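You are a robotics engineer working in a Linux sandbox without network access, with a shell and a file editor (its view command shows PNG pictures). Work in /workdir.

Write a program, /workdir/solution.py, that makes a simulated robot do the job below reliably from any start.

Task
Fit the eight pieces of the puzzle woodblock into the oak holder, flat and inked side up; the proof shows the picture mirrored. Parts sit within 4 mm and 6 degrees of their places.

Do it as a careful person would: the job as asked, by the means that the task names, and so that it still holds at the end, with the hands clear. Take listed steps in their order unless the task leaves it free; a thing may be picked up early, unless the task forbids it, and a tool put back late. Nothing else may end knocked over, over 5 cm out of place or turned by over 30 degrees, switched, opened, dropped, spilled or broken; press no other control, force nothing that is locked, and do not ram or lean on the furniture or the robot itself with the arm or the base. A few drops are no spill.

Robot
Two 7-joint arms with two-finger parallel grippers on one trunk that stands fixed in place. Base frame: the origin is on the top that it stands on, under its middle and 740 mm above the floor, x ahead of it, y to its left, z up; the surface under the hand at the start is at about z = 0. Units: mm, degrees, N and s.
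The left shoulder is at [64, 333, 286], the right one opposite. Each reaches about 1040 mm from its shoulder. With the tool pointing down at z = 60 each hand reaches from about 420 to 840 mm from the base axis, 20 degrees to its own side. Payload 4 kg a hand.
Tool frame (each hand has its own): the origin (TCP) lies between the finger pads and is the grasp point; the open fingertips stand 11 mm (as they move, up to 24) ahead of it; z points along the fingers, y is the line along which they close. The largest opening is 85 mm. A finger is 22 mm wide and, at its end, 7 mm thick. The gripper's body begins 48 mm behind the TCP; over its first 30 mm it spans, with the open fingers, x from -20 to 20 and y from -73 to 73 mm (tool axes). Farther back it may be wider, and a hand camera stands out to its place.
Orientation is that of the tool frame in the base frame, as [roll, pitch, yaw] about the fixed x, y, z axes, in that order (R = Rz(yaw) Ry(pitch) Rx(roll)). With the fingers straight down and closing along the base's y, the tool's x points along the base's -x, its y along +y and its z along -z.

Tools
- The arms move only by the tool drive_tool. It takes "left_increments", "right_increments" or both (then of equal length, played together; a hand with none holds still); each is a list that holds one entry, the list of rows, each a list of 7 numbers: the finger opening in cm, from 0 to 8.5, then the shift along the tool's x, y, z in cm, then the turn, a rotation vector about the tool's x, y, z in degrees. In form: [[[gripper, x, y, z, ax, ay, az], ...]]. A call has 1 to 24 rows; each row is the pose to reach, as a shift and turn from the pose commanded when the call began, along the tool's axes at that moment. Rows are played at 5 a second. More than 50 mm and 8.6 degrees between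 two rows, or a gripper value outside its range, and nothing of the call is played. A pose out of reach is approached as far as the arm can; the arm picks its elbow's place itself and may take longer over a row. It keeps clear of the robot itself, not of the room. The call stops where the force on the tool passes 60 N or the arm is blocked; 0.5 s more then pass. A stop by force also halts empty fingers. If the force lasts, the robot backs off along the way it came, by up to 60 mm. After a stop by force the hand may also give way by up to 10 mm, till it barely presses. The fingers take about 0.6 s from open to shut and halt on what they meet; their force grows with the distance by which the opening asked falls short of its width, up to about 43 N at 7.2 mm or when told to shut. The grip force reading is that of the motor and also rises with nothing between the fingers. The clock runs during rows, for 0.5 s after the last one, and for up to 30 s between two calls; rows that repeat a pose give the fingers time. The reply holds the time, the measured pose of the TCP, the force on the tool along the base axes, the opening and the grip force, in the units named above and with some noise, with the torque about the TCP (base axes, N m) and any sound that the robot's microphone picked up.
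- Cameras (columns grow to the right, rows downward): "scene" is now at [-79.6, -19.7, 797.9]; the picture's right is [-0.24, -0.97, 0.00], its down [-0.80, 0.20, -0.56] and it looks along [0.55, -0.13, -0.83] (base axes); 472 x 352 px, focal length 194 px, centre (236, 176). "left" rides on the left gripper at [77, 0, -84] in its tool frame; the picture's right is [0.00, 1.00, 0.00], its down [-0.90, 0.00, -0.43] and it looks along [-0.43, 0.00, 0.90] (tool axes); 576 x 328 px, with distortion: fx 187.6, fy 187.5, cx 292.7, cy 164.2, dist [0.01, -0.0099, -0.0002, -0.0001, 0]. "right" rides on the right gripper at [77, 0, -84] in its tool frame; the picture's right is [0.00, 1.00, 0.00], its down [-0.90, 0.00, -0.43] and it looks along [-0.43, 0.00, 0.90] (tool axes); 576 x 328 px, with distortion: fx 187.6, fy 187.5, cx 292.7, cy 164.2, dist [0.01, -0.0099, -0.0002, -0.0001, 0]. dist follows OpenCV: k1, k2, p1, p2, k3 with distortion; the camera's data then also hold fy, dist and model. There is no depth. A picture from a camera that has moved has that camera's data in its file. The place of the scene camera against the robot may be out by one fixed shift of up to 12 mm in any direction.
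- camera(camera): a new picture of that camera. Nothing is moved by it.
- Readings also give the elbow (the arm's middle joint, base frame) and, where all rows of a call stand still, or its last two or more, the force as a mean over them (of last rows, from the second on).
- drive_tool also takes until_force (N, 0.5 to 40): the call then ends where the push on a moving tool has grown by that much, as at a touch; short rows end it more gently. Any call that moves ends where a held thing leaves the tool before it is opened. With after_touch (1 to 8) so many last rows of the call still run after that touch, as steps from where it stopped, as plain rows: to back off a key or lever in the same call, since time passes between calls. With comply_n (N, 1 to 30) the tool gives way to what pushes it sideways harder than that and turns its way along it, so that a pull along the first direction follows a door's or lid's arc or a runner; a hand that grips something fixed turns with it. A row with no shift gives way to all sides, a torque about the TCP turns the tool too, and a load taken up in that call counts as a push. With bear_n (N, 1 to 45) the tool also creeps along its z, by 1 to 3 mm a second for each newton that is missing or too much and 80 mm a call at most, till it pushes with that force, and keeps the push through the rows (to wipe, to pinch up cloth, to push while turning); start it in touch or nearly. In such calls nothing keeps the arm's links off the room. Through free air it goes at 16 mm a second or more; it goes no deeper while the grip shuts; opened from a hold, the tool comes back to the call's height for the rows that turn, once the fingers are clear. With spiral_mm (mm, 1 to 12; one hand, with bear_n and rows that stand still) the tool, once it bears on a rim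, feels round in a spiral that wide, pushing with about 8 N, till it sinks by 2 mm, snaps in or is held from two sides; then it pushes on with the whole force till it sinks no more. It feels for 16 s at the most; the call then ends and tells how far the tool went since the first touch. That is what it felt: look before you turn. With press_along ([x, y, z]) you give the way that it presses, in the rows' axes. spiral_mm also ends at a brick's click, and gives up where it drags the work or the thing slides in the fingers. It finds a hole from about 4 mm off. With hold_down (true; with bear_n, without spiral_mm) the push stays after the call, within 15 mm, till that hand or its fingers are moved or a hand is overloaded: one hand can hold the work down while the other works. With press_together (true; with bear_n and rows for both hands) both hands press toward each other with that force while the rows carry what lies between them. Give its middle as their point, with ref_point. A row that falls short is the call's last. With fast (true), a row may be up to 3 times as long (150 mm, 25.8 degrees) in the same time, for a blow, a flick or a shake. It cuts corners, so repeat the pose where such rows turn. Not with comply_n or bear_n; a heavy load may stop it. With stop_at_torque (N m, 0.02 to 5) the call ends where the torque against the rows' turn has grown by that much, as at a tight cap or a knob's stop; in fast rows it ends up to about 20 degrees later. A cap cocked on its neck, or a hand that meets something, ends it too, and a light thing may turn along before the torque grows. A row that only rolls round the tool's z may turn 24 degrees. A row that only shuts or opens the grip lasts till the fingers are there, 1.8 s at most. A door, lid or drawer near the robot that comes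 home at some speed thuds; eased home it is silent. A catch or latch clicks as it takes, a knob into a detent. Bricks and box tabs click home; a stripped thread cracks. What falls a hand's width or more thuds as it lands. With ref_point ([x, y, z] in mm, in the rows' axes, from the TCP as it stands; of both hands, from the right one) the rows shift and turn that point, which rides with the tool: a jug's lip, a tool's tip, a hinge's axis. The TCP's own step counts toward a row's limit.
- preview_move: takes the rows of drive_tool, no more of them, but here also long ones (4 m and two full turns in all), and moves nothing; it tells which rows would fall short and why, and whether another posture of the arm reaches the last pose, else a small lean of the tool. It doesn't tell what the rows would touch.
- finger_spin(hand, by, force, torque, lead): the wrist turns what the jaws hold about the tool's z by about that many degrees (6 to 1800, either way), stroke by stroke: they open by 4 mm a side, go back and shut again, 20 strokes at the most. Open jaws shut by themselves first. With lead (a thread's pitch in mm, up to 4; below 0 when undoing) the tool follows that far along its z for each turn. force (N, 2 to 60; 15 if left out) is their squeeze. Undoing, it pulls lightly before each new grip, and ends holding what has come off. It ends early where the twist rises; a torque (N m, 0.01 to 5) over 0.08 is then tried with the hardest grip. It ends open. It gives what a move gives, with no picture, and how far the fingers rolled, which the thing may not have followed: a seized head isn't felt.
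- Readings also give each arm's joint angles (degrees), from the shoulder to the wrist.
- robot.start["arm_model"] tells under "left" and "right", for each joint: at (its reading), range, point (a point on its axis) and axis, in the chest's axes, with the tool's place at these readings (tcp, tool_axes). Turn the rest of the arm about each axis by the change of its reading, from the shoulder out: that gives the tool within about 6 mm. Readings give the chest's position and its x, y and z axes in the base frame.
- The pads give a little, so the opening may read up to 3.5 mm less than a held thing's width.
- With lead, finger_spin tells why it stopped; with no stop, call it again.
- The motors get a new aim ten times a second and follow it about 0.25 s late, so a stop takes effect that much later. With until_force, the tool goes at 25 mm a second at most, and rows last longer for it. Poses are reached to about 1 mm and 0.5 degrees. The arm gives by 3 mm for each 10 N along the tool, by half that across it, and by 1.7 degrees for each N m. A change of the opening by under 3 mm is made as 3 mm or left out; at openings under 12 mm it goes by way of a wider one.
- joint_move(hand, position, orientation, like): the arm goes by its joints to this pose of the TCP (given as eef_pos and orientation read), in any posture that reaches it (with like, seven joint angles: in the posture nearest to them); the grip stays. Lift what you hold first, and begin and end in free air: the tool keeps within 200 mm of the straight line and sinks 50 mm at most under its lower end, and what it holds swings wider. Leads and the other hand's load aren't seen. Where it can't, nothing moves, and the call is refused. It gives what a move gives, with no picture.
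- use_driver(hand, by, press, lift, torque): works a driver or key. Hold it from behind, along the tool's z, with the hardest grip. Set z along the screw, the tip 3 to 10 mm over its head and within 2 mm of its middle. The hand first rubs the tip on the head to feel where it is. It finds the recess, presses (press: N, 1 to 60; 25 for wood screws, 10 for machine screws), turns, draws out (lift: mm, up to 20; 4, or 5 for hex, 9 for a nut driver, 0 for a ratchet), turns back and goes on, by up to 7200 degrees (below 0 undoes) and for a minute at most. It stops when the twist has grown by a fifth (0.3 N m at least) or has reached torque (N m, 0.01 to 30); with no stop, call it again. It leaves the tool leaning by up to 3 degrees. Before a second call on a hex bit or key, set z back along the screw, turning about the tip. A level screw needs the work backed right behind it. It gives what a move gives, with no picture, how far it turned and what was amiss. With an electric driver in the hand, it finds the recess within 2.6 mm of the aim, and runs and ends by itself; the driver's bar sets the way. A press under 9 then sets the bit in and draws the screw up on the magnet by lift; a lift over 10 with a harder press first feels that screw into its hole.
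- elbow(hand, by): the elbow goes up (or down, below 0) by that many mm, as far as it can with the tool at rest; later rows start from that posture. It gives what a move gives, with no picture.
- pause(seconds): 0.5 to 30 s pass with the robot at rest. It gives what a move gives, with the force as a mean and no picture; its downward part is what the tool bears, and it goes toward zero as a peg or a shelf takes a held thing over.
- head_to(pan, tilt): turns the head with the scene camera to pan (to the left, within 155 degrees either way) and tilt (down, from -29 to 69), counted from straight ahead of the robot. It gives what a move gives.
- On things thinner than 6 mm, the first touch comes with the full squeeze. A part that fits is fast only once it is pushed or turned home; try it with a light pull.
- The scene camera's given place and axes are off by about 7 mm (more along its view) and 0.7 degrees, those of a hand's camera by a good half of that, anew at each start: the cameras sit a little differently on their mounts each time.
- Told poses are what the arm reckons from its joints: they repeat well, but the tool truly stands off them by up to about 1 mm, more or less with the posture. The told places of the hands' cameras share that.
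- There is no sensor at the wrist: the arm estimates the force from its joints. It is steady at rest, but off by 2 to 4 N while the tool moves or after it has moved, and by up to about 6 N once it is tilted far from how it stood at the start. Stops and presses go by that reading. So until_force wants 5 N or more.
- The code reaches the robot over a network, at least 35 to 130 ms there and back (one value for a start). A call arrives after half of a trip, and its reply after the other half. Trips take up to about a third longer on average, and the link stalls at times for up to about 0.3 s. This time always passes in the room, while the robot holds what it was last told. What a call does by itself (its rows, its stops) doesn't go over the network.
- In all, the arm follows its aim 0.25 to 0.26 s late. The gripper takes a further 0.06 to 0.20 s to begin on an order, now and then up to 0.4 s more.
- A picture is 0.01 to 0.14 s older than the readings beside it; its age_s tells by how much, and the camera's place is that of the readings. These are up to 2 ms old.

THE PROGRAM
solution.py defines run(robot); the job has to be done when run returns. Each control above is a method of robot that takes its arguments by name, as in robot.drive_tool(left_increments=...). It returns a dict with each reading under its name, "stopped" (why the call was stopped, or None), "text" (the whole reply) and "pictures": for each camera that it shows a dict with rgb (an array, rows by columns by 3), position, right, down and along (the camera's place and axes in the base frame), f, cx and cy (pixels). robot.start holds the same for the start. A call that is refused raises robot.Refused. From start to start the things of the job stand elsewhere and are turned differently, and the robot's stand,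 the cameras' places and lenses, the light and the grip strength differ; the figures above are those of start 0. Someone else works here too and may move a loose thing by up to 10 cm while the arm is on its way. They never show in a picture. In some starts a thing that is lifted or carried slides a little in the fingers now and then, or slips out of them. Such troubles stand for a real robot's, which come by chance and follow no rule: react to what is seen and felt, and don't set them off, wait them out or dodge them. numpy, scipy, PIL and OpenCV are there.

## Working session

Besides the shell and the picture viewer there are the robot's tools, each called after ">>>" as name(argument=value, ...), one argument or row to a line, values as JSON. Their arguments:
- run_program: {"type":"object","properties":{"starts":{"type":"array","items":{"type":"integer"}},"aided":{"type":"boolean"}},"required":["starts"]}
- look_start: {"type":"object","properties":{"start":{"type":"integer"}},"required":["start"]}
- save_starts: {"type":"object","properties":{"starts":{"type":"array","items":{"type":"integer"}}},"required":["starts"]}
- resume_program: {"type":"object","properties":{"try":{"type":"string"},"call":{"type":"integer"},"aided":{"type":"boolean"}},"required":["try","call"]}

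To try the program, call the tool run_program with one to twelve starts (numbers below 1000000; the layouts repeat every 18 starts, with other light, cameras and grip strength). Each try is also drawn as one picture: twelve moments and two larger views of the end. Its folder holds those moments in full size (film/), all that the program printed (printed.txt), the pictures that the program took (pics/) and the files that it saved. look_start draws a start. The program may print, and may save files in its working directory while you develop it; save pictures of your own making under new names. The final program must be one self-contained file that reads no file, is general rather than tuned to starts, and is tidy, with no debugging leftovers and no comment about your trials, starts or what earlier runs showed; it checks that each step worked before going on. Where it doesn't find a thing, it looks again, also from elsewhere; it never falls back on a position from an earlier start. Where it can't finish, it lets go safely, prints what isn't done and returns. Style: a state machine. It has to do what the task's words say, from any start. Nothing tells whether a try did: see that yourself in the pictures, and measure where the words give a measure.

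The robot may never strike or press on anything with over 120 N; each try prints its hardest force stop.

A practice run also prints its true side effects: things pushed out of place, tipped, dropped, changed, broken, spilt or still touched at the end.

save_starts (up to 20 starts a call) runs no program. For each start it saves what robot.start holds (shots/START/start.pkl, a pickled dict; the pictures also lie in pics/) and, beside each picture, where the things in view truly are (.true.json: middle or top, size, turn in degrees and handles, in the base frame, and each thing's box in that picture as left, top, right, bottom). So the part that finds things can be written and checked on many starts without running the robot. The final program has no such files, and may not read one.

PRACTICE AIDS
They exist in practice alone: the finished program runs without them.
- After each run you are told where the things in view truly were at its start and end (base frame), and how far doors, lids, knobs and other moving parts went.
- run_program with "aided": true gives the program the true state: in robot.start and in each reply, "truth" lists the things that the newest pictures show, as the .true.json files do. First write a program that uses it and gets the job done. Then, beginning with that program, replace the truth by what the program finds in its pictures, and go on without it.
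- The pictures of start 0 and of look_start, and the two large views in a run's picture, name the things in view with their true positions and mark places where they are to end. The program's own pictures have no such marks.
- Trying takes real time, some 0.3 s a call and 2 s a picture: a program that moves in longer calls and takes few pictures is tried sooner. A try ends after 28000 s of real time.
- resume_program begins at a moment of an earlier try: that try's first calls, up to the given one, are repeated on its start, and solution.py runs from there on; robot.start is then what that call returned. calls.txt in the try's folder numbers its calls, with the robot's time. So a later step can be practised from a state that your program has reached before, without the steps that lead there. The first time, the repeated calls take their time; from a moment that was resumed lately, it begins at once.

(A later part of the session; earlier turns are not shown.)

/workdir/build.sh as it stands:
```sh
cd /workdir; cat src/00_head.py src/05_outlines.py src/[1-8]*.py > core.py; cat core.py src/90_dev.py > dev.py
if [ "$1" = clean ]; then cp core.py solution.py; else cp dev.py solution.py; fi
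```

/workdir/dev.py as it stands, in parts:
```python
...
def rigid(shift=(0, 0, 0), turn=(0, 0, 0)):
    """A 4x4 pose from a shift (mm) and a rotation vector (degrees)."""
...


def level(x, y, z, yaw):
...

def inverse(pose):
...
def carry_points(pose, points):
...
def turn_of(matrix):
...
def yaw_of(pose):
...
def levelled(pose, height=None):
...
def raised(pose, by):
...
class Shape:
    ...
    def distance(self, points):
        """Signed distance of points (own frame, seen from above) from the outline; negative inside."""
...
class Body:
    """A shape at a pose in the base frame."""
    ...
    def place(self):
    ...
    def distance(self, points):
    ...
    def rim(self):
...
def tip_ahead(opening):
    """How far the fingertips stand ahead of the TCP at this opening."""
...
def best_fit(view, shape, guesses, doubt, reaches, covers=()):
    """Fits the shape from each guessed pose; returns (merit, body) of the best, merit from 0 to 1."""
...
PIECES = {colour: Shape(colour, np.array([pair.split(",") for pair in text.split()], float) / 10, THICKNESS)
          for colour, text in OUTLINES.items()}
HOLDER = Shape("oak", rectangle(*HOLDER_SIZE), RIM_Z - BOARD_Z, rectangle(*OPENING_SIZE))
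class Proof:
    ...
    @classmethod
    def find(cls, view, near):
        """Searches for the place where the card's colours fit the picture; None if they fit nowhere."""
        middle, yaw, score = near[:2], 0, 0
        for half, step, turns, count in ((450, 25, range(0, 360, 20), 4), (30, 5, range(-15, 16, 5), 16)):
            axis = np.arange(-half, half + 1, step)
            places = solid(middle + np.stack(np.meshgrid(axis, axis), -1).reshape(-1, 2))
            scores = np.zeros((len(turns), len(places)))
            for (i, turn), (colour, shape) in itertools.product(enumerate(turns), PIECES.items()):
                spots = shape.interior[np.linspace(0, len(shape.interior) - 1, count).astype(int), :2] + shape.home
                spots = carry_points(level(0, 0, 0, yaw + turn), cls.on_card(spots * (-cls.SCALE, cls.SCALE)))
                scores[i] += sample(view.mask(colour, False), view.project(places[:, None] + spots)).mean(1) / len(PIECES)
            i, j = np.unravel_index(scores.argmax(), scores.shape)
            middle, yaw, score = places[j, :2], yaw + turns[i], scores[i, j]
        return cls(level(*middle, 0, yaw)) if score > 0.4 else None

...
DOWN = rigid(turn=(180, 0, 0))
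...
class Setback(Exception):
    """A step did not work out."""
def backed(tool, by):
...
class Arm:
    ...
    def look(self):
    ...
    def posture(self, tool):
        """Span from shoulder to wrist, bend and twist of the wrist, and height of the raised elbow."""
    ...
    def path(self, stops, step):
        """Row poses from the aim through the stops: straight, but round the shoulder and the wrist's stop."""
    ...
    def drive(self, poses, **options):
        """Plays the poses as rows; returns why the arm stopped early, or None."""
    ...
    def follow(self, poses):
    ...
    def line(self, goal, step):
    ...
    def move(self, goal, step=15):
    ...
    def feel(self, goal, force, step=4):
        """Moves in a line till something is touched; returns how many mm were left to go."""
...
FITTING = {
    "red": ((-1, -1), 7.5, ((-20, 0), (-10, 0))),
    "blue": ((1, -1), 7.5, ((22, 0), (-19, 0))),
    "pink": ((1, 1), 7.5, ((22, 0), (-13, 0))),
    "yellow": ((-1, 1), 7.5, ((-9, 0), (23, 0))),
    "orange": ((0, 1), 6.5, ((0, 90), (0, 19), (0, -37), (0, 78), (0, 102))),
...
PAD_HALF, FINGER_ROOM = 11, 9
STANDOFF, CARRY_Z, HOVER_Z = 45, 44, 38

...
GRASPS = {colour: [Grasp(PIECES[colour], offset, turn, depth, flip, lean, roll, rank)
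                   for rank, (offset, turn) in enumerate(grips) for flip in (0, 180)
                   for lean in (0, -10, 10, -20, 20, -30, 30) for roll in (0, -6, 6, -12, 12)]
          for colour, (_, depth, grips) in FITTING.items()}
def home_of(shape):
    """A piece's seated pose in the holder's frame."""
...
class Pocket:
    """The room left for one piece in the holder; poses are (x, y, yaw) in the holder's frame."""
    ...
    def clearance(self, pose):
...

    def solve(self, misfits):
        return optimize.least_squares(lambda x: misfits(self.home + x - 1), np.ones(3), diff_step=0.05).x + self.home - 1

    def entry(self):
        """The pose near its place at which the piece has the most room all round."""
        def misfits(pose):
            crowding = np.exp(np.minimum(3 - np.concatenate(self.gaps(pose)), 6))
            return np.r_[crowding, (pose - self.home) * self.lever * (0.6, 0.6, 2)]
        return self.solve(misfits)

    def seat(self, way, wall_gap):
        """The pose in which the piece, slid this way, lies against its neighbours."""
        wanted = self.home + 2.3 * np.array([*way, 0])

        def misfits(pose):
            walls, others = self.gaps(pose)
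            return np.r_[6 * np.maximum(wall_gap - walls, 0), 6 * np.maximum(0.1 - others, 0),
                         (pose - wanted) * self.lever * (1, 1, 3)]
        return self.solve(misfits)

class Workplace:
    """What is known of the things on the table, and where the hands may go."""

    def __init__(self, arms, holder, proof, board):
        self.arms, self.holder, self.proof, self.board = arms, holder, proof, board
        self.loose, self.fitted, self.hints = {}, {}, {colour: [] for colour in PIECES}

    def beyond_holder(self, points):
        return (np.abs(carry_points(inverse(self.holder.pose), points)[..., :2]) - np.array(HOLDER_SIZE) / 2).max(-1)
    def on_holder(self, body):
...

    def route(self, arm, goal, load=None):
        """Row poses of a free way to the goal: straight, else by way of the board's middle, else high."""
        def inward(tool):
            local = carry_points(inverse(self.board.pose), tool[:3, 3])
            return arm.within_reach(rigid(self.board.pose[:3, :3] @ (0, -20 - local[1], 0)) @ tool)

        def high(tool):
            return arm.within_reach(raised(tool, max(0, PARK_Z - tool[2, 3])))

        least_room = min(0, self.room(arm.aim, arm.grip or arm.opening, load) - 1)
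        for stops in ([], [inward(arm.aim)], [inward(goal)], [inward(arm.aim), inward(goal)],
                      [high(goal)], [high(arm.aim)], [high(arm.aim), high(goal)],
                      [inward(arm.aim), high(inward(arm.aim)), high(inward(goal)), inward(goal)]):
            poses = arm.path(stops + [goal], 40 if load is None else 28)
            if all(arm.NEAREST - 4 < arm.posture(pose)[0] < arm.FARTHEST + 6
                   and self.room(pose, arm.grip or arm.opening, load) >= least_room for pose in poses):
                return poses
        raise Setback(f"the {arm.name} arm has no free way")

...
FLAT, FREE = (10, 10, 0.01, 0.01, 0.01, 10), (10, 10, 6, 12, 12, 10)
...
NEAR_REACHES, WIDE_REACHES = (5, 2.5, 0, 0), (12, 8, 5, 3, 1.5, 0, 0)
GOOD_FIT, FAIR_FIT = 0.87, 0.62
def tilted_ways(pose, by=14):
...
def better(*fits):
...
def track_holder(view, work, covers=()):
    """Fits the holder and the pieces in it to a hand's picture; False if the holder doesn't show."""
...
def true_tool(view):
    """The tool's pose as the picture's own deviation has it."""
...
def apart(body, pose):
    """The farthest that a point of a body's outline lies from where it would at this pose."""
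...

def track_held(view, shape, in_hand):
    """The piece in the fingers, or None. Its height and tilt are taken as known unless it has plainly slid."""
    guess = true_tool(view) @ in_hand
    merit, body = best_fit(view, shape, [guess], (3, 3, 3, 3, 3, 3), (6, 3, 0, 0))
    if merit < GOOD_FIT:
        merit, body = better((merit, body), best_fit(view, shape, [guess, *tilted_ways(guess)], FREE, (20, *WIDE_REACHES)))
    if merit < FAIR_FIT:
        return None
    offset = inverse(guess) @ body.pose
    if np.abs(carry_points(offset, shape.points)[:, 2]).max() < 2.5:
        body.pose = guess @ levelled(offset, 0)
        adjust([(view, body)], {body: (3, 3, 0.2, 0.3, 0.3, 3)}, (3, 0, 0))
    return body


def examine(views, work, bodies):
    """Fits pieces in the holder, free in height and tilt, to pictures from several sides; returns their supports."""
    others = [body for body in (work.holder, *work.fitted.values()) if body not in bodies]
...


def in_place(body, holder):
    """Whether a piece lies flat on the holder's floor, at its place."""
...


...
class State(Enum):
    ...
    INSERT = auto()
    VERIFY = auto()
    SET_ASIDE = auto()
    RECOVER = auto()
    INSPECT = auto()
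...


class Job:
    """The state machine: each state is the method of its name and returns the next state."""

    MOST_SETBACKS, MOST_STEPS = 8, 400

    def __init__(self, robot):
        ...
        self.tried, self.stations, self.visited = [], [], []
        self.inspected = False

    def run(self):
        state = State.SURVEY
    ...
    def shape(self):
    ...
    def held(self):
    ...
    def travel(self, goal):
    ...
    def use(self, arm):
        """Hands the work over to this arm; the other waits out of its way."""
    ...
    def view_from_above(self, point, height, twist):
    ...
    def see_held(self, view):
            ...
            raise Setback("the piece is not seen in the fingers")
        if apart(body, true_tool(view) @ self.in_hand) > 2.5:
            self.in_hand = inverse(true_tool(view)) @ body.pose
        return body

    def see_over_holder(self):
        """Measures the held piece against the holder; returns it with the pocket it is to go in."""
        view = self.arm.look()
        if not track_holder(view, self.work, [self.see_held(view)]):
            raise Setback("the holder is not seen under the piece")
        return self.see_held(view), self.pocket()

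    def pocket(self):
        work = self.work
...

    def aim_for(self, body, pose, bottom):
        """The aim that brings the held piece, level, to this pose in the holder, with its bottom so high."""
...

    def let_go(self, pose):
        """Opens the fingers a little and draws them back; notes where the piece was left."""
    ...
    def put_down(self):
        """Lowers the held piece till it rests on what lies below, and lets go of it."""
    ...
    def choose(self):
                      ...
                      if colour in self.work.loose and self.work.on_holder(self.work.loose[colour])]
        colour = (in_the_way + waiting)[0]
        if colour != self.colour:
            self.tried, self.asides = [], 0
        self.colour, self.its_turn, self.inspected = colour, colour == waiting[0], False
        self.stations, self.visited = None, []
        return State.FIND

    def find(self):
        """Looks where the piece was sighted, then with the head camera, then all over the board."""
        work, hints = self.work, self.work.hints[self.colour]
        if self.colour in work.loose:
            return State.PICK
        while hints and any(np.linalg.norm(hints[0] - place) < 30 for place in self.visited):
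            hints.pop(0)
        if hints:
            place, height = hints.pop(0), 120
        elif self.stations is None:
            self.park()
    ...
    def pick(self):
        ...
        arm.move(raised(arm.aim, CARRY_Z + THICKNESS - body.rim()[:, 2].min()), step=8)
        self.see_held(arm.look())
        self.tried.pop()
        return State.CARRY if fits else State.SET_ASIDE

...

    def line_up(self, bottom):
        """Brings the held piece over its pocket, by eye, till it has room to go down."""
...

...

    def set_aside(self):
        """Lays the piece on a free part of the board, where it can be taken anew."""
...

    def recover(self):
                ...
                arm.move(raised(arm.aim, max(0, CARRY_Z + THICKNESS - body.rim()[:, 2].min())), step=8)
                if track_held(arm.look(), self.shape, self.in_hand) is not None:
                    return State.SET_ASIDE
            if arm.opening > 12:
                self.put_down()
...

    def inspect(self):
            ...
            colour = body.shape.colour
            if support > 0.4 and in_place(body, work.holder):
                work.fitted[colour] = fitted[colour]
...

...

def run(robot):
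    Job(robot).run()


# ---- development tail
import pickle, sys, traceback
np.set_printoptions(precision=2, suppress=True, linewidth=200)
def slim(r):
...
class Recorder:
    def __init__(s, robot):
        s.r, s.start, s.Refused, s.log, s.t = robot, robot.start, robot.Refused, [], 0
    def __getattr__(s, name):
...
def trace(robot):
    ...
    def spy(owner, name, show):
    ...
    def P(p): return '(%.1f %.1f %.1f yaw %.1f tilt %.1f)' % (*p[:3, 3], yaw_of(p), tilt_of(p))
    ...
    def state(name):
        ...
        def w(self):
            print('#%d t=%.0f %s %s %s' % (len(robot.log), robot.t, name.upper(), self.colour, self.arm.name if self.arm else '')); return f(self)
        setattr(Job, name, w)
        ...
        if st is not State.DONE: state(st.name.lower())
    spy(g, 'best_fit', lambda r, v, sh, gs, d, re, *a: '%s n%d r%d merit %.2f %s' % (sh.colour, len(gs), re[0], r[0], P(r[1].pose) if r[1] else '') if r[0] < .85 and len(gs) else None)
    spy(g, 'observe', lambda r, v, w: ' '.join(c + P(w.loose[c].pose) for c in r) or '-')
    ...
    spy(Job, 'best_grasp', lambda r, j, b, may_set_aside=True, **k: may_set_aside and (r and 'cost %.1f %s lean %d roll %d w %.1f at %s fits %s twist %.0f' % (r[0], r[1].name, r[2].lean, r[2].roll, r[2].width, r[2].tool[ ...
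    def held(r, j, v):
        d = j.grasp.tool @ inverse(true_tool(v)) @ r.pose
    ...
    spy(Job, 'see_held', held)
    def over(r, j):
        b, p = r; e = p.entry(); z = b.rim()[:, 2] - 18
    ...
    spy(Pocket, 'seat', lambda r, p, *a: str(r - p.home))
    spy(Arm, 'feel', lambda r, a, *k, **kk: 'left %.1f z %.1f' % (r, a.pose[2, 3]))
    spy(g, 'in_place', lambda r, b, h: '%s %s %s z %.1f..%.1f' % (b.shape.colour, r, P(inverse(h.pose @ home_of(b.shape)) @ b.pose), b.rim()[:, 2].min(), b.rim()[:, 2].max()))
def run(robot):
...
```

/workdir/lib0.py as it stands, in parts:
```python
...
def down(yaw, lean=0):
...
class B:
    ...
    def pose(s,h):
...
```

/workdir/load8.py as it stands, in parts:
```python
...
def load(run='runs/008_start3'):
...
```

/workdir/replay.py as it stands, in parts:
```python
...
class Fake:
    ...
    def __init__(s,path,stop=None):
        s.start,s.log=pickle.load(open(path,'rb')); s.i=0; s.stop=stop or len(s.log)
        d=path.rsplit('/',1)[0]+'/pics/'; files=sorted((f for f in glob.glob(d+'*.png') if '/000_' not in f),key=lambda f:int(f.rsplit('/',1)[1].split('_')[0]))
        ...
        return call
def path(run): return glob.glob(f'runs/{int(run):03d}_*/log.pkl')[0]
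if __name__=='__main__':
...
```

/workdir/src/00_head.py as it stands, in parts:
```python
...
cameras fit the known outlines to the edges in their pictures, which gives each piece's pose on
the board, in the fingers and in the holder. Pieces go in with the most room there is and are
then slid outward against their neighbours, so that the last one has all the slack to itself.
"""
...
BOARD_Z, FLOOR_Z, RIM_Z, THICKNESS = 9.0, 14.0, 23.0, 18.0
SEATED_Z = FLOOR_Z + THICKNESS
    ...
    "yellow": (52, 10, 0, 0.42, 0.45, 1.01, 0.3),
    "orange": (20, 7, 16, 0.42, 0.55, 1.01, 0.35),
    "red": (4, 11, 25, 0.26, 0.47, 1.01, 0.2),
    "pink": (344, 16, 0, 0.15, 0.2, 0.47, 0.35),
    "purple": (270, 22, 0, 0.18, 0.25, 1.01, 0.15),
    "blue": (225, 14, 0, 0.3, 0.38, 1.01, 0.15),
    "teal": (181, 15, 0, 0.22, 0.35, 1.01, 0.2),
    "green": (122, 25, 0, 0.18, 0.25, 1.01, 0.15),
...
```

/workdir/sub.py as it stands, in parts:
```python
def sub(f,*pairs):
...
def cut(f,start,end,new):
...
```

View /workdir/v/o1.png

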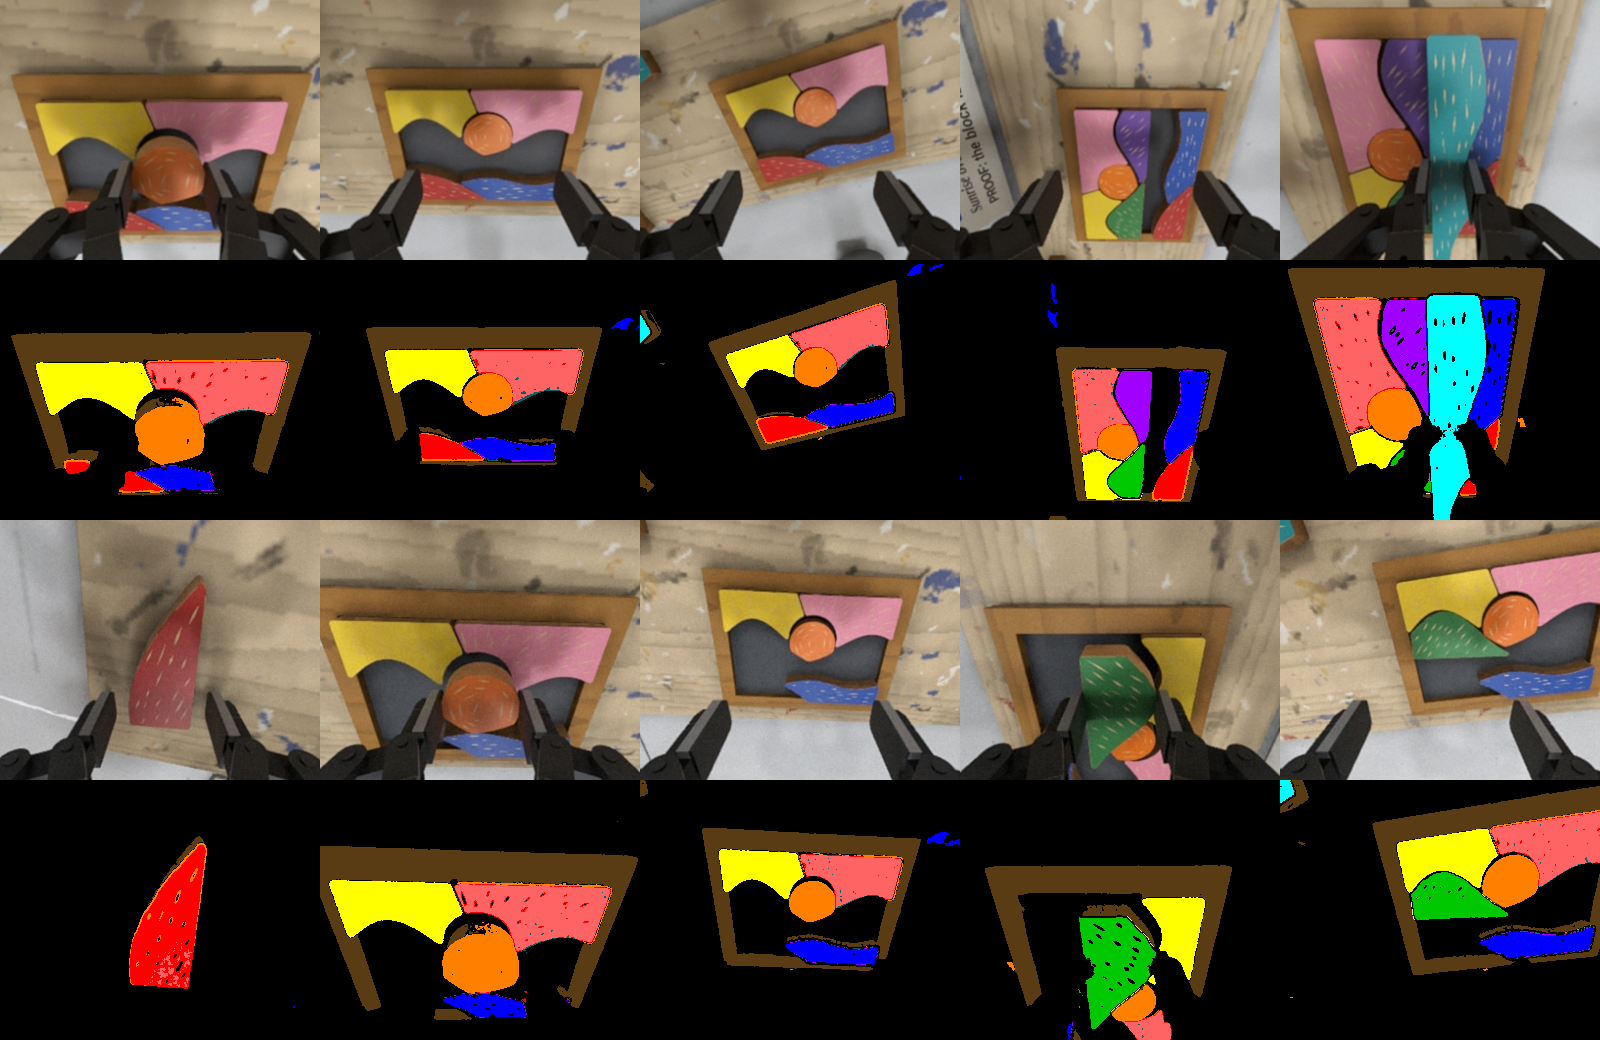

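```bash
cd /workdir; python - <<'E'
from sub import *
sub('src/00_head.py','"orange": (20, 7, 16','"orange": (19.7, 6.8, 16','0.22, 0.35, 1.01, 0.2)','0.22, 0.35, 1.01, 0.12)','0.18, 0.25, 1.01, 0.15),\n    "oak"','0.18, 0.25, 1.01, 0.12),\n    "oak"',
"""the board, in the fingers and in the holder. Pieces go in with the most room there is and are
then slid outward against their neighbours, so that the last one has all the slack to itself.""",
"""the board, in the fingers and in the holder. Pieces go in where they have the most room. The shut
fingertips then press on each, feel that it lies flat and slide it outward against its neighbours,
so that the last one has all the slack to itself.""")

cut('src/50_plan.py','    def solve(self','class Workplace','''    def entry(self):
        """The pose near its place at which the piece has the most room all round."""
        def misfits(x):
            crowding = np.exp(np.minimum(3 - np.concatenate(self.gaps(self.home + x - 1)), 6))
            return np.r_[crowding, (x - 1) * self.lever * (0.6, 0.6, 2)]
        return self.home + optimize.least_squares(misfits, np.ones(3), diff_step=0.05).x - 1

    def crowding(self):
        """The colours of the neighbours that leave the piece little room at its place, the worst first."""
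        points = carry_points(level(*self.home[:2], 0, 0), self.shape.points)
        gaps = {body.shape.colour: body.distance(points).min() for body in self.neighbours}
        return sorted((colour for colour in gaps if gaps[colour] < 1), key=gaps.get)


''')
sub('src/50_plan.py','STANDOFF, CARRY_Z, HOVER_Z = 45, 44, 38','STANDOFF, CARRY_Z, HOVER_Z = 45, 44, 35',
'''    def route(self''','''    def pocket(self, shape):
        return Pocket(shape, self.holder, [body for body in (*self.fitted.values(), *self.loose.values())
                                           if body.shape is not shape and self.on_holder(body)])

    def in_holder(self, body):
        """A body's (x, y, yaw) in the holder's frame."""
        offset = inverse(self.holder.pose) @ body.pose
        return np.array([*offset[:2, 3], yaw_of(offset)])

    def pressing_pose(self, arm, point):
        """(cost, pose) of the best way for the shut fingertips to touch a point from above, or None."""
        options = []
        for turn in range(0, 360, 30):
            tool = backed(level(*point, yaw_of(self.holder.pose) + turn) @ DOWN, tip_ahead(0))
            ease = self.ease(arm, [tool, raised(tool, LOOK_RISE)], 85)
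            if ease > 5:
                options.append((abs(arm.posture(tool)[2] - arm.twist) / 45 + 0.2 * max(0, 25 - ease), tool))
        return min(options, key=lambda option: option[0], default=None)

    def route(self''')
sub('src/50_plan.py','STANDOFF, CARRY_Z, HOVER_Z = 45, 44, 35','STANDOFF, CARRY_Z, HOVER_Z, LOOK_RISE = 45, 44, 35, 60')

cut('src/60_track.py','def track_held','def examine','''def track_held(view, shape, in_hand):
    """The piece in the fingers, or None. Its height and tilt are taken as known unless it has plainly slid."""
    guess = true_tool(view) @ in_hand
    steady = (3, 3, 0.2, 0.3, 0.3, 3)
    merit, body = better(best_fit(view, shape, [guess], steady, (0, 0, 0)), best_fit(view, shape, [guess], steady, (6, 3, 0, 0)))
    if merit < 0.95:
        slid = best_fit(view, shape, [guess], (3, 3, 3, 3, 3, 3), (6, 3, 0, 0))
        if max(merit, slid[0]) < GOOD_FIT:
            slid = better(slid, best_fit(view, shape, [guess, *tilted_ways(guess)], FREE, (20, *WIDE_REACHES)))
        if slid[0] > merit + 0.08:
            merit, body = slid
    return body if merit > FAIR_FIT else None


''')
cut('src/60_track.py','def in_place',None,'''def lies_flat(body):
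    return np.abs(body.rim()[:, 2] - SEATED_Z).max() < 3.2


def in_place(body, holder, within=(3.3, 5)):
    """Whether a piece lies at its place, seen from above, within so many mm and degrees."""
    offset = inverse(holder.pose @ home_of(body.shape)) @ body.pose
    return np.linalg.norm(offset[:2, 3]) < within[0] and abs(yaw_of(offset)) < within[1]
''')

f='src/70_job.py'
sub(f,'    VERIFY = auto()\n','    VERIFY = auto()\n    PRESS = auto()\n',
'MOST_SETBACKS, MOST_STEPS = 8, 400','MOST_SETBACKS, MOST_PRESSES, MOST_STEPS = 8, 5, 500',
'''        self.inspected = False

    def run''','''        self.snugged = dict.fromkeys(FITTING, 0)
        self.asides = self.presses = 0
        self.its_turn = self.felt_flat = self.inspected = False

    def run''',
'''        if apart(body, true_tool(view) @ self.in_hand) > 2.5:
            self.in_hand = inverse(true_tool(view)) @ body.pose
''','''        self.in_hand = inverse(true_tool(view)) @ body.pose
''')
cut(f,'    def see_over_holder','    def aim_for','''    def see_over_holder(self):
        """Measures the held piece against the holder."""
        view = self.arm.look()
        if not track_holder(view, self.work, [self.see_held(view)]):
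            raise Setback("the holder is not seen under the piece")
        return self.see_held(view)

''')
cut(f,'        colour = (in_the_way + waiting)[0]','    def find(','''        colour = (in_the_way + waiting)[0]
        self.inspected = False
        pocket = self.work.pocket(PIECES[colour])
        if not in_the_way and pocket.clearance(pocket.entry()) < 0.7:
            for other in pocket.crowding():
                if other in self.work.fitted and self.snugged[other] < 2:
                    self.snugged[other] += 1
                    self.work.loose[other] = self.work.fitted.pop(other)
                    self.colour, self.presses, self.felt_flat = other, 0, False
                    return State.PRESS
        if colour != self.colour:
            self.tried, self.asides = [], 0
        self.colour, self.its_turn = colour, colour == waiting[0]
        self.stations, self.visited = None, []
        return State.FIND

''')
cut(f,'    def line_up','    def set_aside','''    def line_up(self):
        """Brings the held piece just over its pocket, by eye, till it has room to go down."""
        arm, work = self.arm, self.work
        for attempt in range(7):
            body, pocket = self.see_over_holder(), work.pocket(self.shape)
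            entry, heights = pocket.entry(), body.rim()[:, 2] - THICKNESS
            room, goal = pocket.clearance(entry), self.aim_for(body, entry, HOVER_Z)
            if room < (0.3 if self.setbacks[self.colour] < 2 else -0.5):
                raise Setback("the pocket is too tight")
            if (np.ptp(heights) < 3 and heights.min() < HOVER_Z + 2
                    and pocket.clearance(work.in_holder(body)) > min(room - 0.25 - 0.08 * attempt, 1.6)):
                return body
            if work.ease(arm, [goal], self.grasp.width) < -4:
                raise Setback("the piece can't be brought to its place as it is held")
            arm.follow(arm.line(raised(goal, 4 + np.ptp(heights)), 10) + [raised(goal, 2), goal])
        raise Setback("the piece could not be lined up")

    def insert(self):
        """Lowers the piece into its pocket till it or the fingers touch, and lets go."""
        arm = self.arm
        for tries_left in (2, 1, 0):
            body = self.line_up()
            arm.feel(raised(arm.aim, FLOOR_Z - 2.5 - (body.place[2] - THICKNESS)), 6, step=2)
            body = self.see_over_holder()
            bottom = body.rim()[:, 2] - THICKNESS
            if bottom.max() < SEATED_Z - 4 or not tries_left:
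                break
            arm.move(raised(arm.aim, HOVER_Z + 4 - bottom.min()), step=4)
        self.let_go(levelled(body.pose, SEATED_Z))
        self.presses, self.felt_flat = 0, False
        return State.VERIFY

    def other_side(self, place):
        """A second picture of a place, from another side."""
        return self.view_from_above(place, 90, self.arm.twist - math.copysign(80, self.arm.twist))

    def see_in_holder(self, view):
        """The piece that was left in the holder, as the picture shows it, or None."""
        work, last = self.work, self.work.loose[self.colour]
        offset = inverse(work.holder.pose) @ levelled(last.pose, SEATED_Z)
        if not track_holder(view, work, [last]):
            return None
        seated = work.holder.pose @ offset
        best = best_fit(view, self.shape, [seated], FLAT, (8, *NEAR_REACHES))
        if best[0] < GOOD_FIT or not self.felt_flat:
            free = best_fit(view, self.shape, [seated], FREE, (8, *NEAR_REACHES))
            if max(best[0], free[0]) < GOOD_FIT:
                free = better(free, best_fit(view, self.shape, [seated, raised(seated, 9)], FREE, WIDE_REACHES))
            if free[0] > best[0] + 0.05 and not lies_flat(free[1]):
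                best = free
        return best[1] if best[0] > FAIR_FIT else None

    def verify(self):
        """A piece counts as fitted once it was felt to lie flat and is seen snug at its place."""
        work, way = self.work, FITTING[self.colour][0]
        body = self.see_in_holder(self.arm.look()) or self.see_in_holder(self.other_side(work.loose[self.colour].place))
        if body is None:
            work.hints[self.colour] = [work.loose.pop(self.colour).place]
            raise Setback("the piece is not seen in the holder")
        work.loose[self.colour] = body
        snug = (work.in_holder(body)[1] - self.shape.home[1]) * way[1] > -0.4 or self.presses > 1
        if self.felt_flat and lies_flat(body) and snug and in_place(body, work.holder):
            work.fitted[self.colour] = work.loose.pop(self.colour)
            print(f"{self.colour} is fitted")
            return State.CHOOSE
        if self.presses < self.MOST_PRESSES and in_place(body, work.holder, (25, 20)):
            return State.PRESS
        raise Setback("the piece is not seated")

    def press(self):
        """Feels the piece's top with the shut fingertips and drags it home, or off what it rests on."""
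        work, body = self.work, self.work.loose[self.colour]
        spots = carry_points(body.pose, self.shape.interior[self.shape.distance(self.shape.interior) < -9])
        spot = body.place if lies_flat(body) else spots[np.argsort(spots[:, 2])[3 * len(spots) // 4]]
        options = [(option[0] + 6 * (arm is not self.arm), arm, option[1]) for arm in self.arms
                   for option in [work.pressing_pose(arm, spot)] if option]
        if not options:
            raise Setback("the piece can't be reached")
        _, arm, tool = min(options, key=lambda option: option[0])
        self.use(arm)
        self.presses += 1
        arm.grip = 0.0
        self.travel(raised(tool, 30))
        arm.move(raised(tool, 9))
        touch = rigid((0, 0, SEATED_Z - spot[2])) @ tool
        self.felt_flat = abs(arm.feel(raised(touch, -5), 6, step=2) - 5) < 1.7

        way = np.array(FITTING[self.colour][0])
        home = self.shape.home - work.in_holder(body)[:2]
        if self.felt_flat:
            legs = [home, home + (2 * way[0], 0), home + way * (2, 3.5)] if way.any() else [home / 2]
        else:
            home = work.pocket(self.shape).entry()[:2] - work.in_holder(body)[:2]
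            downhill = (inverse(work.holder.pose) @ body.pose)[:2, 2]
            downhill = 3 * downhill / (np.linalg.norm(downhill) + 1e-6)
            legs = [home + downhill, *(home + leg for leg in ((0, 3), (0, -3), (3, 0), (-3, 0)))]
        pressed = raised(arm.aim, -2.7)
        arm.drive(arm.line(pressed, 2) + [pressed])
        for leg in legs:
            goal = rigid(work.holder.pose[:3, :2] @ leg) @ pressed
            if arm.drive(arm.line(goal, 2) + [goal]):
                break
        if self.felt_flat:
            body.pose = rigid(work.holder.pose[:3, :2] @ home) @ body.pose
        arm.move(raised(arm.aim, 12), step=6)
        arm.grip = 85.0
        arm.move(raised(tool, LOOK_RISE))
        return State.VERIFY

''')
sub(f,'''            if support > 0.4 and in_place(body, work.holder):''','''            if support > 0.4 and lies_flat(body) and in_place(body, work.holder):''',
'''            self.see_held(arm.look())
        self.put_down()''','''            if arm.opening < 12:
                raise Setback("the piece has slipped out")
        self.put_down()''',
'''                if track_held(arm.look(), self.shape, self.in_hand) is not None:
                    return State.SET_ASIDE
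''','''                return State.SET_ASIDE
''')

f='src/90_dev.py'
cut(f,'    def over(r, j):',"    spy(Arm, 'feel'",'''    def over(b, j):
        p = j.work.pocket(j.shape); e = p.entry(); z = b.rim()[:, 2] - 18; at = j.work.in_holder(b)
        d = j.grasp.tool @ j.in_hand
        return 'at %s entry %s clear %.2f of %.2f bottom %.1f..%.1f inhand %s %s' % (at - p.home, e - p.home, p.clearance(at), p.clearance(e), z.min(), z.max(), d[:3, 3].round(1), turn_of(d).round(1))
    spy(Job, 'see_over_holder', over)
    spy(Job, 'see_in_holder', lambda b, j, v: 'none' if b is None else '%s z %.1f..%.1f felt %s holder %s' % (j.work.in_holder(b) - (*b.shape.home, 0), b.rim()[:, 2].min(), b.rim()[:, 2].max(), j.felt_flat, P(j.work.holder.pose)))
''')
cut(f,'    def held(r, j, v):','    def over(','')
sub(f,"spy(g, 'in_place', lambda r, b, h: '%s","spy(g, 'in_place', lambda r, b, h, *a: sys._getframe(3).f_code.co_name == 'inspect' and '%s".replace('(3)','(2)'),
"spy(g, 'best_fit', lambda r, v, sh, gs, d, re, *a: '%s n%d r%d merit %.2f %s' % (sh.colour, len(gs), re[0], r[0], P(r[1].pose) if r[1] else '') if r[0] < .85 and len(gs) else None)",
"spy(g, 'best_fit', lambda r, v, sh, gs, d, re, *a: '%s n%d r%d merit %.2f %s' % (sh.colour, len(gs), re[0], r[0], P(r[1].pose) if r[1] else '') if r[0] < .8 and len(gs) and re[0] else None)",
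"; return f(self)","; robot.snaps.append((len(robot.log), name, freeze(self))); return f(self)",
"s.r, s.start, s.Refused, s.log, s.t = robot, robot.start, robot.Refused, [], 0","s.r, s.start, s.Refused, s.log, s.t, s.snaps = robot, robot.start, robot.Refused, [], 0, []",
"import pickle, sys, traceback","import pickle, sys, traceback, io, base64")
cut(f,'def run(robot):',None,'''KINDS = dict(Arm=Arm, Lens=Lens, Body=Body, Workplace=Workplace, Proof=Proof, Board=Board)
def freeze(job):
    class Pk(pickle.Pickler):
        def persistent_id(s, o):
            if isinstance(o, Recorder): return ('robot', 0)
            if isinstance(o, Shape): return ('shape', o.colour)
            if isinstance(o, Grasp): return ('grasp', next((c, i) for c, gs in GRASPS.items() for i, x in enumerate(gs) if x is o))
            if isinstance(o, type) and o in KINDS.values(): return ('kind', o.__name__)
        def reducer_override(s, o):
            return (type(o).__new__, (type(o),), o.__dict__) if type(o) in KINDS.values() else NotImplemented
    b = io.BytesIO(); Pk(b).dump(job.__dict__); return b.getvalue()
def thaw(data, robot):
    class Un(pickle.Unpickler):
        def persistent_load(s, p):
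            k, v = p
            return robot if k == 'robot' else KINDS[v] if k == 'kind' else GRASPS[v[0]][v[1]] if k == 'grasp' else PIECES.get(v, HOLDER)
    job = Job.__new__(Job); job.__dict__.update(Un(io.BytesIO(data)).load()); return job
RESUME = None
def run(robot):
    rec = Recorder(robot); trace(rec)
    try:
        if RESUME:
            job = thaw(base64.b64decode(RESUME[1]), rec)
            for k, v in RESUME[2].items(): job.__dict__.setdefault(k, v)
            job.survey = lambda: State[RESUME[0].upper()]
            if 'experiment' in globals(): experiment(job)
            else: job.run()
        else: Job(rec).run()
    except Exception: traceback.print_exc(file=sys.stdout)
    finally:
        if type(robot).__name__ != 'Fake': pickle.dump((slim(robot.start), rec.log, rec.snaps), open('log.pkl', 'wb'))
''')
sub('replay.py',"s.start,s.log=pickle","s.start,s.log,s.snaps=pickle","def path(run): return glob.glob(f'runs/{int(run):03d}_*/log.pkl')[0]","def path(run): return f'runs/{run}/log.pkl'")
E
cat > resume.py <<'E'
# usage: resume.py RUN CALL [extra.py]  -> solution.py that goes on from the snapshot at that call
import sys,pickle,base64
_,log,snaps=pickle.load(open(f'runs/{sys.argv[1]}/log.pkl','rb'))
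n,name,data=[s for s in snaps if s[0]<=int(sys.argv[2])][-1]
first=[s for s in snaps if s[0]==n][0]; n,name,data=first
t=open('dev.py').read()+'\nRESUME = (%r, %r, {})\n'%(name,base64.b64encode(data))
if len(sys.argv)>3: t+=open(sys.argv[3]).read()
open('solution.py','w').write(t); print('resume at call',n,name)
E
sh build.sh; cat > t1.py <<'E'
import dev,pickle
st=pickle.load(open('shots/3/start.pkl','rb'))
class R:
    start=st; Refused=Exception
rec=dev.Recorder(R); j=dev.Job(rec); j.grasp=dev.GRASPS['red'][3]; j.x=dev.Body(dev.HOLDER,None); d=dev.freeze(j); print(len(d)); k=dev.thaw(d,rec); print(k.arms[0].aim,k.grasp is j.grasp,k.x.shape is dev.HOLDER, k.arms[0].robot is rec)
E
OMP_NUM_THREADS=1 python t1.py
```

```text
2356
[[ -1.   -0.   -0.  538.1]
 [ -0.    1.    0.   76.3]
 [  0.    0.   -1.  302.9]
 [  0.    0.    0.    1. ]] True True True
```

>>> run_program(
  starts=[3,0],
  aided=true,
)

```text
start 3: the program ran to its end; ended at 417 s after 323 calls; force stops 0; side effects: none; picture: runs/012_start3/film.png
truly, at the start (base frame, mm): orange woodblock piece middle [377.0, 373.0, 18.0], turned -104.0 degrees; yellow woodblock piece middle [350.0, 212.0, 18.0], turned -143.0 degrees; pink woodblock piece middle [416.0, -191.0, 18.0], turned -82.0 degrees; green woodblock piece middle [278.0, 350.0, 18.0], turned -140.0 degrees; purple woodblock piece middle [479.0, -289.0, 18.0], turned 11.0 degrees; teal woodblock piece middle [459.0, 259.0, 18.0], turned -90.0 degrees; blue woodblock piece middle [213.0, -302.0, 16.0], turned -15.0 degrees; red woodblock piece middle [340.0, -372.0, 18.0], turned -10.0 degrees; woodblock proof middle [600.0, -90.0, 120.0], turned -90.0 degrees; woodblock work board middle [360.0, 10.0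, 5.0], turned -90.0 degrees; oak block holder middle [340.0, 10.0, 16.0], turned -90.0 degrees
truly, at the end (base frame, mm): orange woodblock piece middle [363.0, 5.0, 23.0], turned -89.0 degrees; yellow woodblock piece middle [382.0, 58.0, 23.0], turned -90.0 degrees; pink woodblock piece middle [379.0, -29.0, 23.0], turned -90.0 degrees; green woodblock piece middle [356.0, 53.0, 23.0], turned -90.0 degrees; purple woodblock piece middle [350.0, -37.0, 23.0], turned -90.0 degrees; teal woodblock piece middle [317.0, 10.0, 23.0], turned -90.0 degrees; blue woodblock piece middle [292.0, -22.0, 23.0], turned -90.0 degrees; red woodblock piece middle [295.0, 55.0, 23.0], turned -90.0 degrees; paint jar lid middle [688.0, 781.0, 160.0], turned 24.0 degrees; paint pail lid middle [778.0, 507.0, 171.0], turned 12.0 degrees; paint jar middle [688.0, 781.0, 125.0], turned 24.0 degrees
truly, parts that move: titanium white pail handle turns from -126 (shut) to 126 (open) degrees: 126 at the start, 126 to 126 on the way, 126 at the end
9 t=378 VERIFY purple left
      #290 see_in_holder [0.37 0.68 0.19] z 32.0..32.0 felt True holder (340.9 10.1 23.0 yaw -90.3 tilt 0.0)
purple is fitted
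#290 t=378 CHOOSE purple left
#290 t=378 FIND teal left
#290 t=378 PICK teal left
      #290 best_grasp cost 0.4 left lean 0 roll 0 w 23.7 at [-2.    1.42] fits True twist -79
      #292 observe teal(461.8 249.6 27.0 yaw -90.0 tilt 0.0)
      #294 feel left 0.0 z 42.3
#298 t=386 CARRY teal left
#299 t=389 INSERT teal left
      #300 see_over_holder at [-0.63  0.93 -0.12] entry [-0.09  0.38 -0.04] clear 0.37 of 0.91 bottom 42.1..44.0 inhand [-0.3  0.3  2.8] [-0.1  0.7  0. ]
      #302 see_over_holder at [-0.63 -0.11 -0.2 ] entry [-0.08  0.33 -0.09] clear 0.38 of 0.92 bottom 34.9..35.8 inhand [-0.3  0.3  3. ] [-0.3  0.7 -0. ]
      #304 see_over_holder at [-0.16  0.57 -0.21] entry [-0.1   0.34 -0.09] clear 0.85 of 0.90 bottom 34.8..35.0 inhand [-0.2  0.2  3. ] [-0.4  0.8  0. ]
      #305 stop: stopped in row 9 (left hand): the force on the tool changed by as much as was asked; the c
      #305 feel left 10.5 z 55.8
      #306 see_over_holder at [ 0.2   0.68 -0.14] entry [-0.1   0.4  -0.03] clear 0.78 of 0.90 bottom 22.0..22.8 inhand [-0.4  0.3  3.1] [-0.4  0.9  0.1]
#309 t=399 VERIFY teal left
      #310 see_in_holder [ 0.22  1.85 -0.05] z 32.0..32.0 felt False holder (340.5 10.2 23.0 yaw -90.3 tilt 0.0)
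#310 t=399 PRESS teal left
      #313 stop: stopped in row 7 (left hand): the force on the tool changed by as much as was asked; the c
      #313 feel left 4.9 z 55.9
#317 t=408 VERIFY teal left
      #318 see_in_holder [0.12 1.27 0.02] z 32.0..32.0 felt True holder (340.6 9.8 23.0 yaw -90.3 tilt 0.0)
teal is fitted
#318 t=408 CHOOSE teal left
#318 t=408 INSPECT None left
      #322 in_place red True (-0.4 0.1 0.1 yaw 0.4 tilt 0.9) z 31.4..32.8
      #322 in_place blue True (0.8 -0.3 -0.2 yaw -1.0 tilt 1.4) z 30.4..33.4
      #322 in_place yellow True (-0.2 0.6 0.2 yaw 0.4 tilt 1.1) z 31.4..33.0
      #322 in_place orange True (0.4 0.7 1.2 yaw 0.9 tilt 2.7) z 32.1..34.2
      #322 in_place green True (0.4 0.7 0.2 yaw 0.3 tilt 2.0) z 30.8..33.2
      #322 in_place pink True (0.3 0.4 0.8 yaw 0.1 tilt 0.3) z 32.5..33.1
      #322 in_place purple True (0.3 0.7 0.6 yaw 0.1 tilt 0.7) z 32.4..32.8
      #322 in_place teal True (0.1 1.4 0.9 yaw 0.1 tilt 0.1) z 32.8..32.9
#322 t=413 CHOOSE None left
#322 t=413 FINISH None left
FINISH: the left arm did not get there (it fell short)
All eight pieces lie in the holder.

start 0: the program ran to its end; ended at 416 s after 329 calls; force stops 0; side effects: none; picture: runs/012_start0/film.png
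truly, at the start (base frame, mm): orange woodblock piece middle [261.0, 15.0, 9.0], turned 14.0 degrees; yellow woodblock piece middle [351.0, -79.0, 18.0], turned 115.0 degrees; pink woodblock piece middle [702.0, -367.0, 18.0], turned 62.0 degrees; green woodblock piece middle [264.0, -146.0, 18.0], turned -67.0 degrees; purple woodblock piece middle [634.0, -554.0, 18.0], turned 77.0 degrees; teal woodblock piece middle [424.0, -58.0, 18.0], turned -45.0 degrees; blue woodblock piece middle [554.0, -507.0, 18.0], turned 42.0 degrees; red woodblock piece middle [780.0, -538.0, 18.0], turned -124.0 degrees; oak block holder middle [516.0, -318.0, 16.0], turned -45.0 degrees; woodblock work board middle [530.0, -304.0, 5.0], turned -45.0 degrees; paint pail lid middle [474.0, 343.0, 171.0], turned 57.0 degrees; titanium white pail handle middle [517.0, 315.0, 105.0], turned to 126.0 degrees (shut -126.0, open 126.0); paint pail middle [474.0, 343.0, 88.0], turned 57.0 degrees
truly, at the end (base frame, mm): orange woodblock piece middle [536.0, -305.0, 23.0], turned -48.0 degrees; yellow woodblock piece middle [512.0, -255.0, 23.0], turned -45.0 degrees; pink woodblock piece middle [571.0, -319.0, 23.0], turned -45.0 degrees; green woodblock piece middle [498.0, -277.0, 23.0], turned -45.0 degrees; purple woodblock piece middle [557.0, -344.0, 23.0], turned -45.0 degrees; teal woodblock piece middle [499.0, -335.0, 23.0], turned -45.0 degrees; blue woodblock piece middle [505.0, -375.0, 23.0], turned -44.0 degrees; red woodblock piece middle [453.0, -318.0, 23.0], turned -45.0 degrees; paint jar lid middle [321.0, 530.0, 160.0], turned 69.0 degrees; paint jar middle [321.0, 530.0, 125.0], turned 69.0 degrees; paint jar lid middle [217.0, 473.0, 160.0], turned 69.0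 degrees; paint jar lid middle [419.0, 592.0, 77.0], turned 60.0 degrees; paint jar lid middle [322.0, 530.0, 77.0], turned 60.0 degrees; paint pail lid middle [474.0, 343.0, 171.0], turned 57.0 degrees; paint jar middle [217.0, 473.0, 125.0], turned 69.0 degrees; paint jar middle [419.0, 592.0, 42.0], turned 60.0 degrees
truly, parts that move: titanium white pail handle turns from -126 (shut) to 126 (open) degrees: 126 at the start, 126 to 126 on the way, 126 at the end
 right
#300 t=378 CHOOSE green right
#300 t=378 FIND green right
#302 t=381 FIND green 
      #304 observe green(486.7 -273.3 32.3 yaw -42.7 tilt 7.6)
#304 t=384 FIND green right
#304 t=384 PICK green right
      #304 best_grasp none
PICK green: there is no way to grasp the piece
#304 t=384 RECOVER green right
#304 t=384 CHOOSE green right
#304 t=384 FIND green right
#306 t=386 FIND green 
      #308 observe green(486.6 -273.4 32.9 yaw -43.1 tilt 6.5)
#308 t=389 FIND green right
#308 t=389 PICK green right
      #308 best_grasp none
PICK green: there is no way to grasp the piece
#308 t=389 RECOVER green right
#308 t=389 CHOOSE green right
#308 t=389 FIND green right
#310 t=392 FIND green 
      #312 observe green(486.6 -273.4 32.6 yaw -42.7 tilt 7.1)
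#312 t=394 FIND green right
#312 t=394 PICK green right
      #312 best_grasp none
PICK green: there is no way to grasp the piece
#312 t=394 RECOVER green right
#312 t=394 CHOOSE green right
#312 t=394 FIND green right
#314 t=397 FIND green 
      #316 observe green(486.8 -273.5 32.1 yaw -43.1 tilt 6.4)
#316 t=399 FIND green right
#316 t=399 PICK green right
      #316 best_grasp none
PICK green: there is no way to grasp the piece
#316 t=399 RECOVER green right
#316 t=399 CHOOSE green right
#316 t=399 FIND green right
#318 t=402 FIND green 
      #320 observe green(486.7 -273.2 32.4 yaw -42.6 tilt 7.9)
#320 t=404 FIND green right
#320 t=404 PICK green right
      #320 best_grasp none
PICK green: there is no way to grasp the piece
#320 t=404 RECOVER green right
#320 t=404 CHOOSE green right
#320 t=404 FIND green right
#322 t=407 FIND green 
      #324 observe green(486.3 -272.9 32.4 yaw -42.6 tilt 7.6)
#324 t=410 FIND green right
#324 t=410 PICK green right
      #324 best_grasp none
PICK green: there is no way to grasp the piece
#324 t=410 RECOVER green right
#324 t=410 CHOOSE green right
#324 t=410 INSPECT None right
      #328 in_place red True (0.2 0.2 0.9 yaw -0.2 tilt 0.5) z 32.7..33.1
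      #328 in_place blue True (0.4 0.3 0.6 yaw 0.3 tilt 0.9) z 31.8..33.2
      #328 in_place yellow True (0.2 0.5 0.9 yaw 0.1 tilt 0.5) z 32.5..33.3
      #328 in_place orange True (0.5 0.8 1.1 yaw -2.6 tilt 1.2) z 32.6..33.7
      #328 in_place pink True (0.5 0.3 0.8 yaw -0.0 tilt 1.1) z 32.2..33.3
      #328 in_place purple True (0.4 0.8 0.7 yaw 0.1 tilt 1.0) z 32.4..33.0
      #328 in_place teal True (-0.0 0.3 0.9 yaw 0.5 tilt 1.2) z 32.4..33.4
#328 t=414 CHOOSE None right
#328 t=414 FINISH None right
Not fitted: green
```

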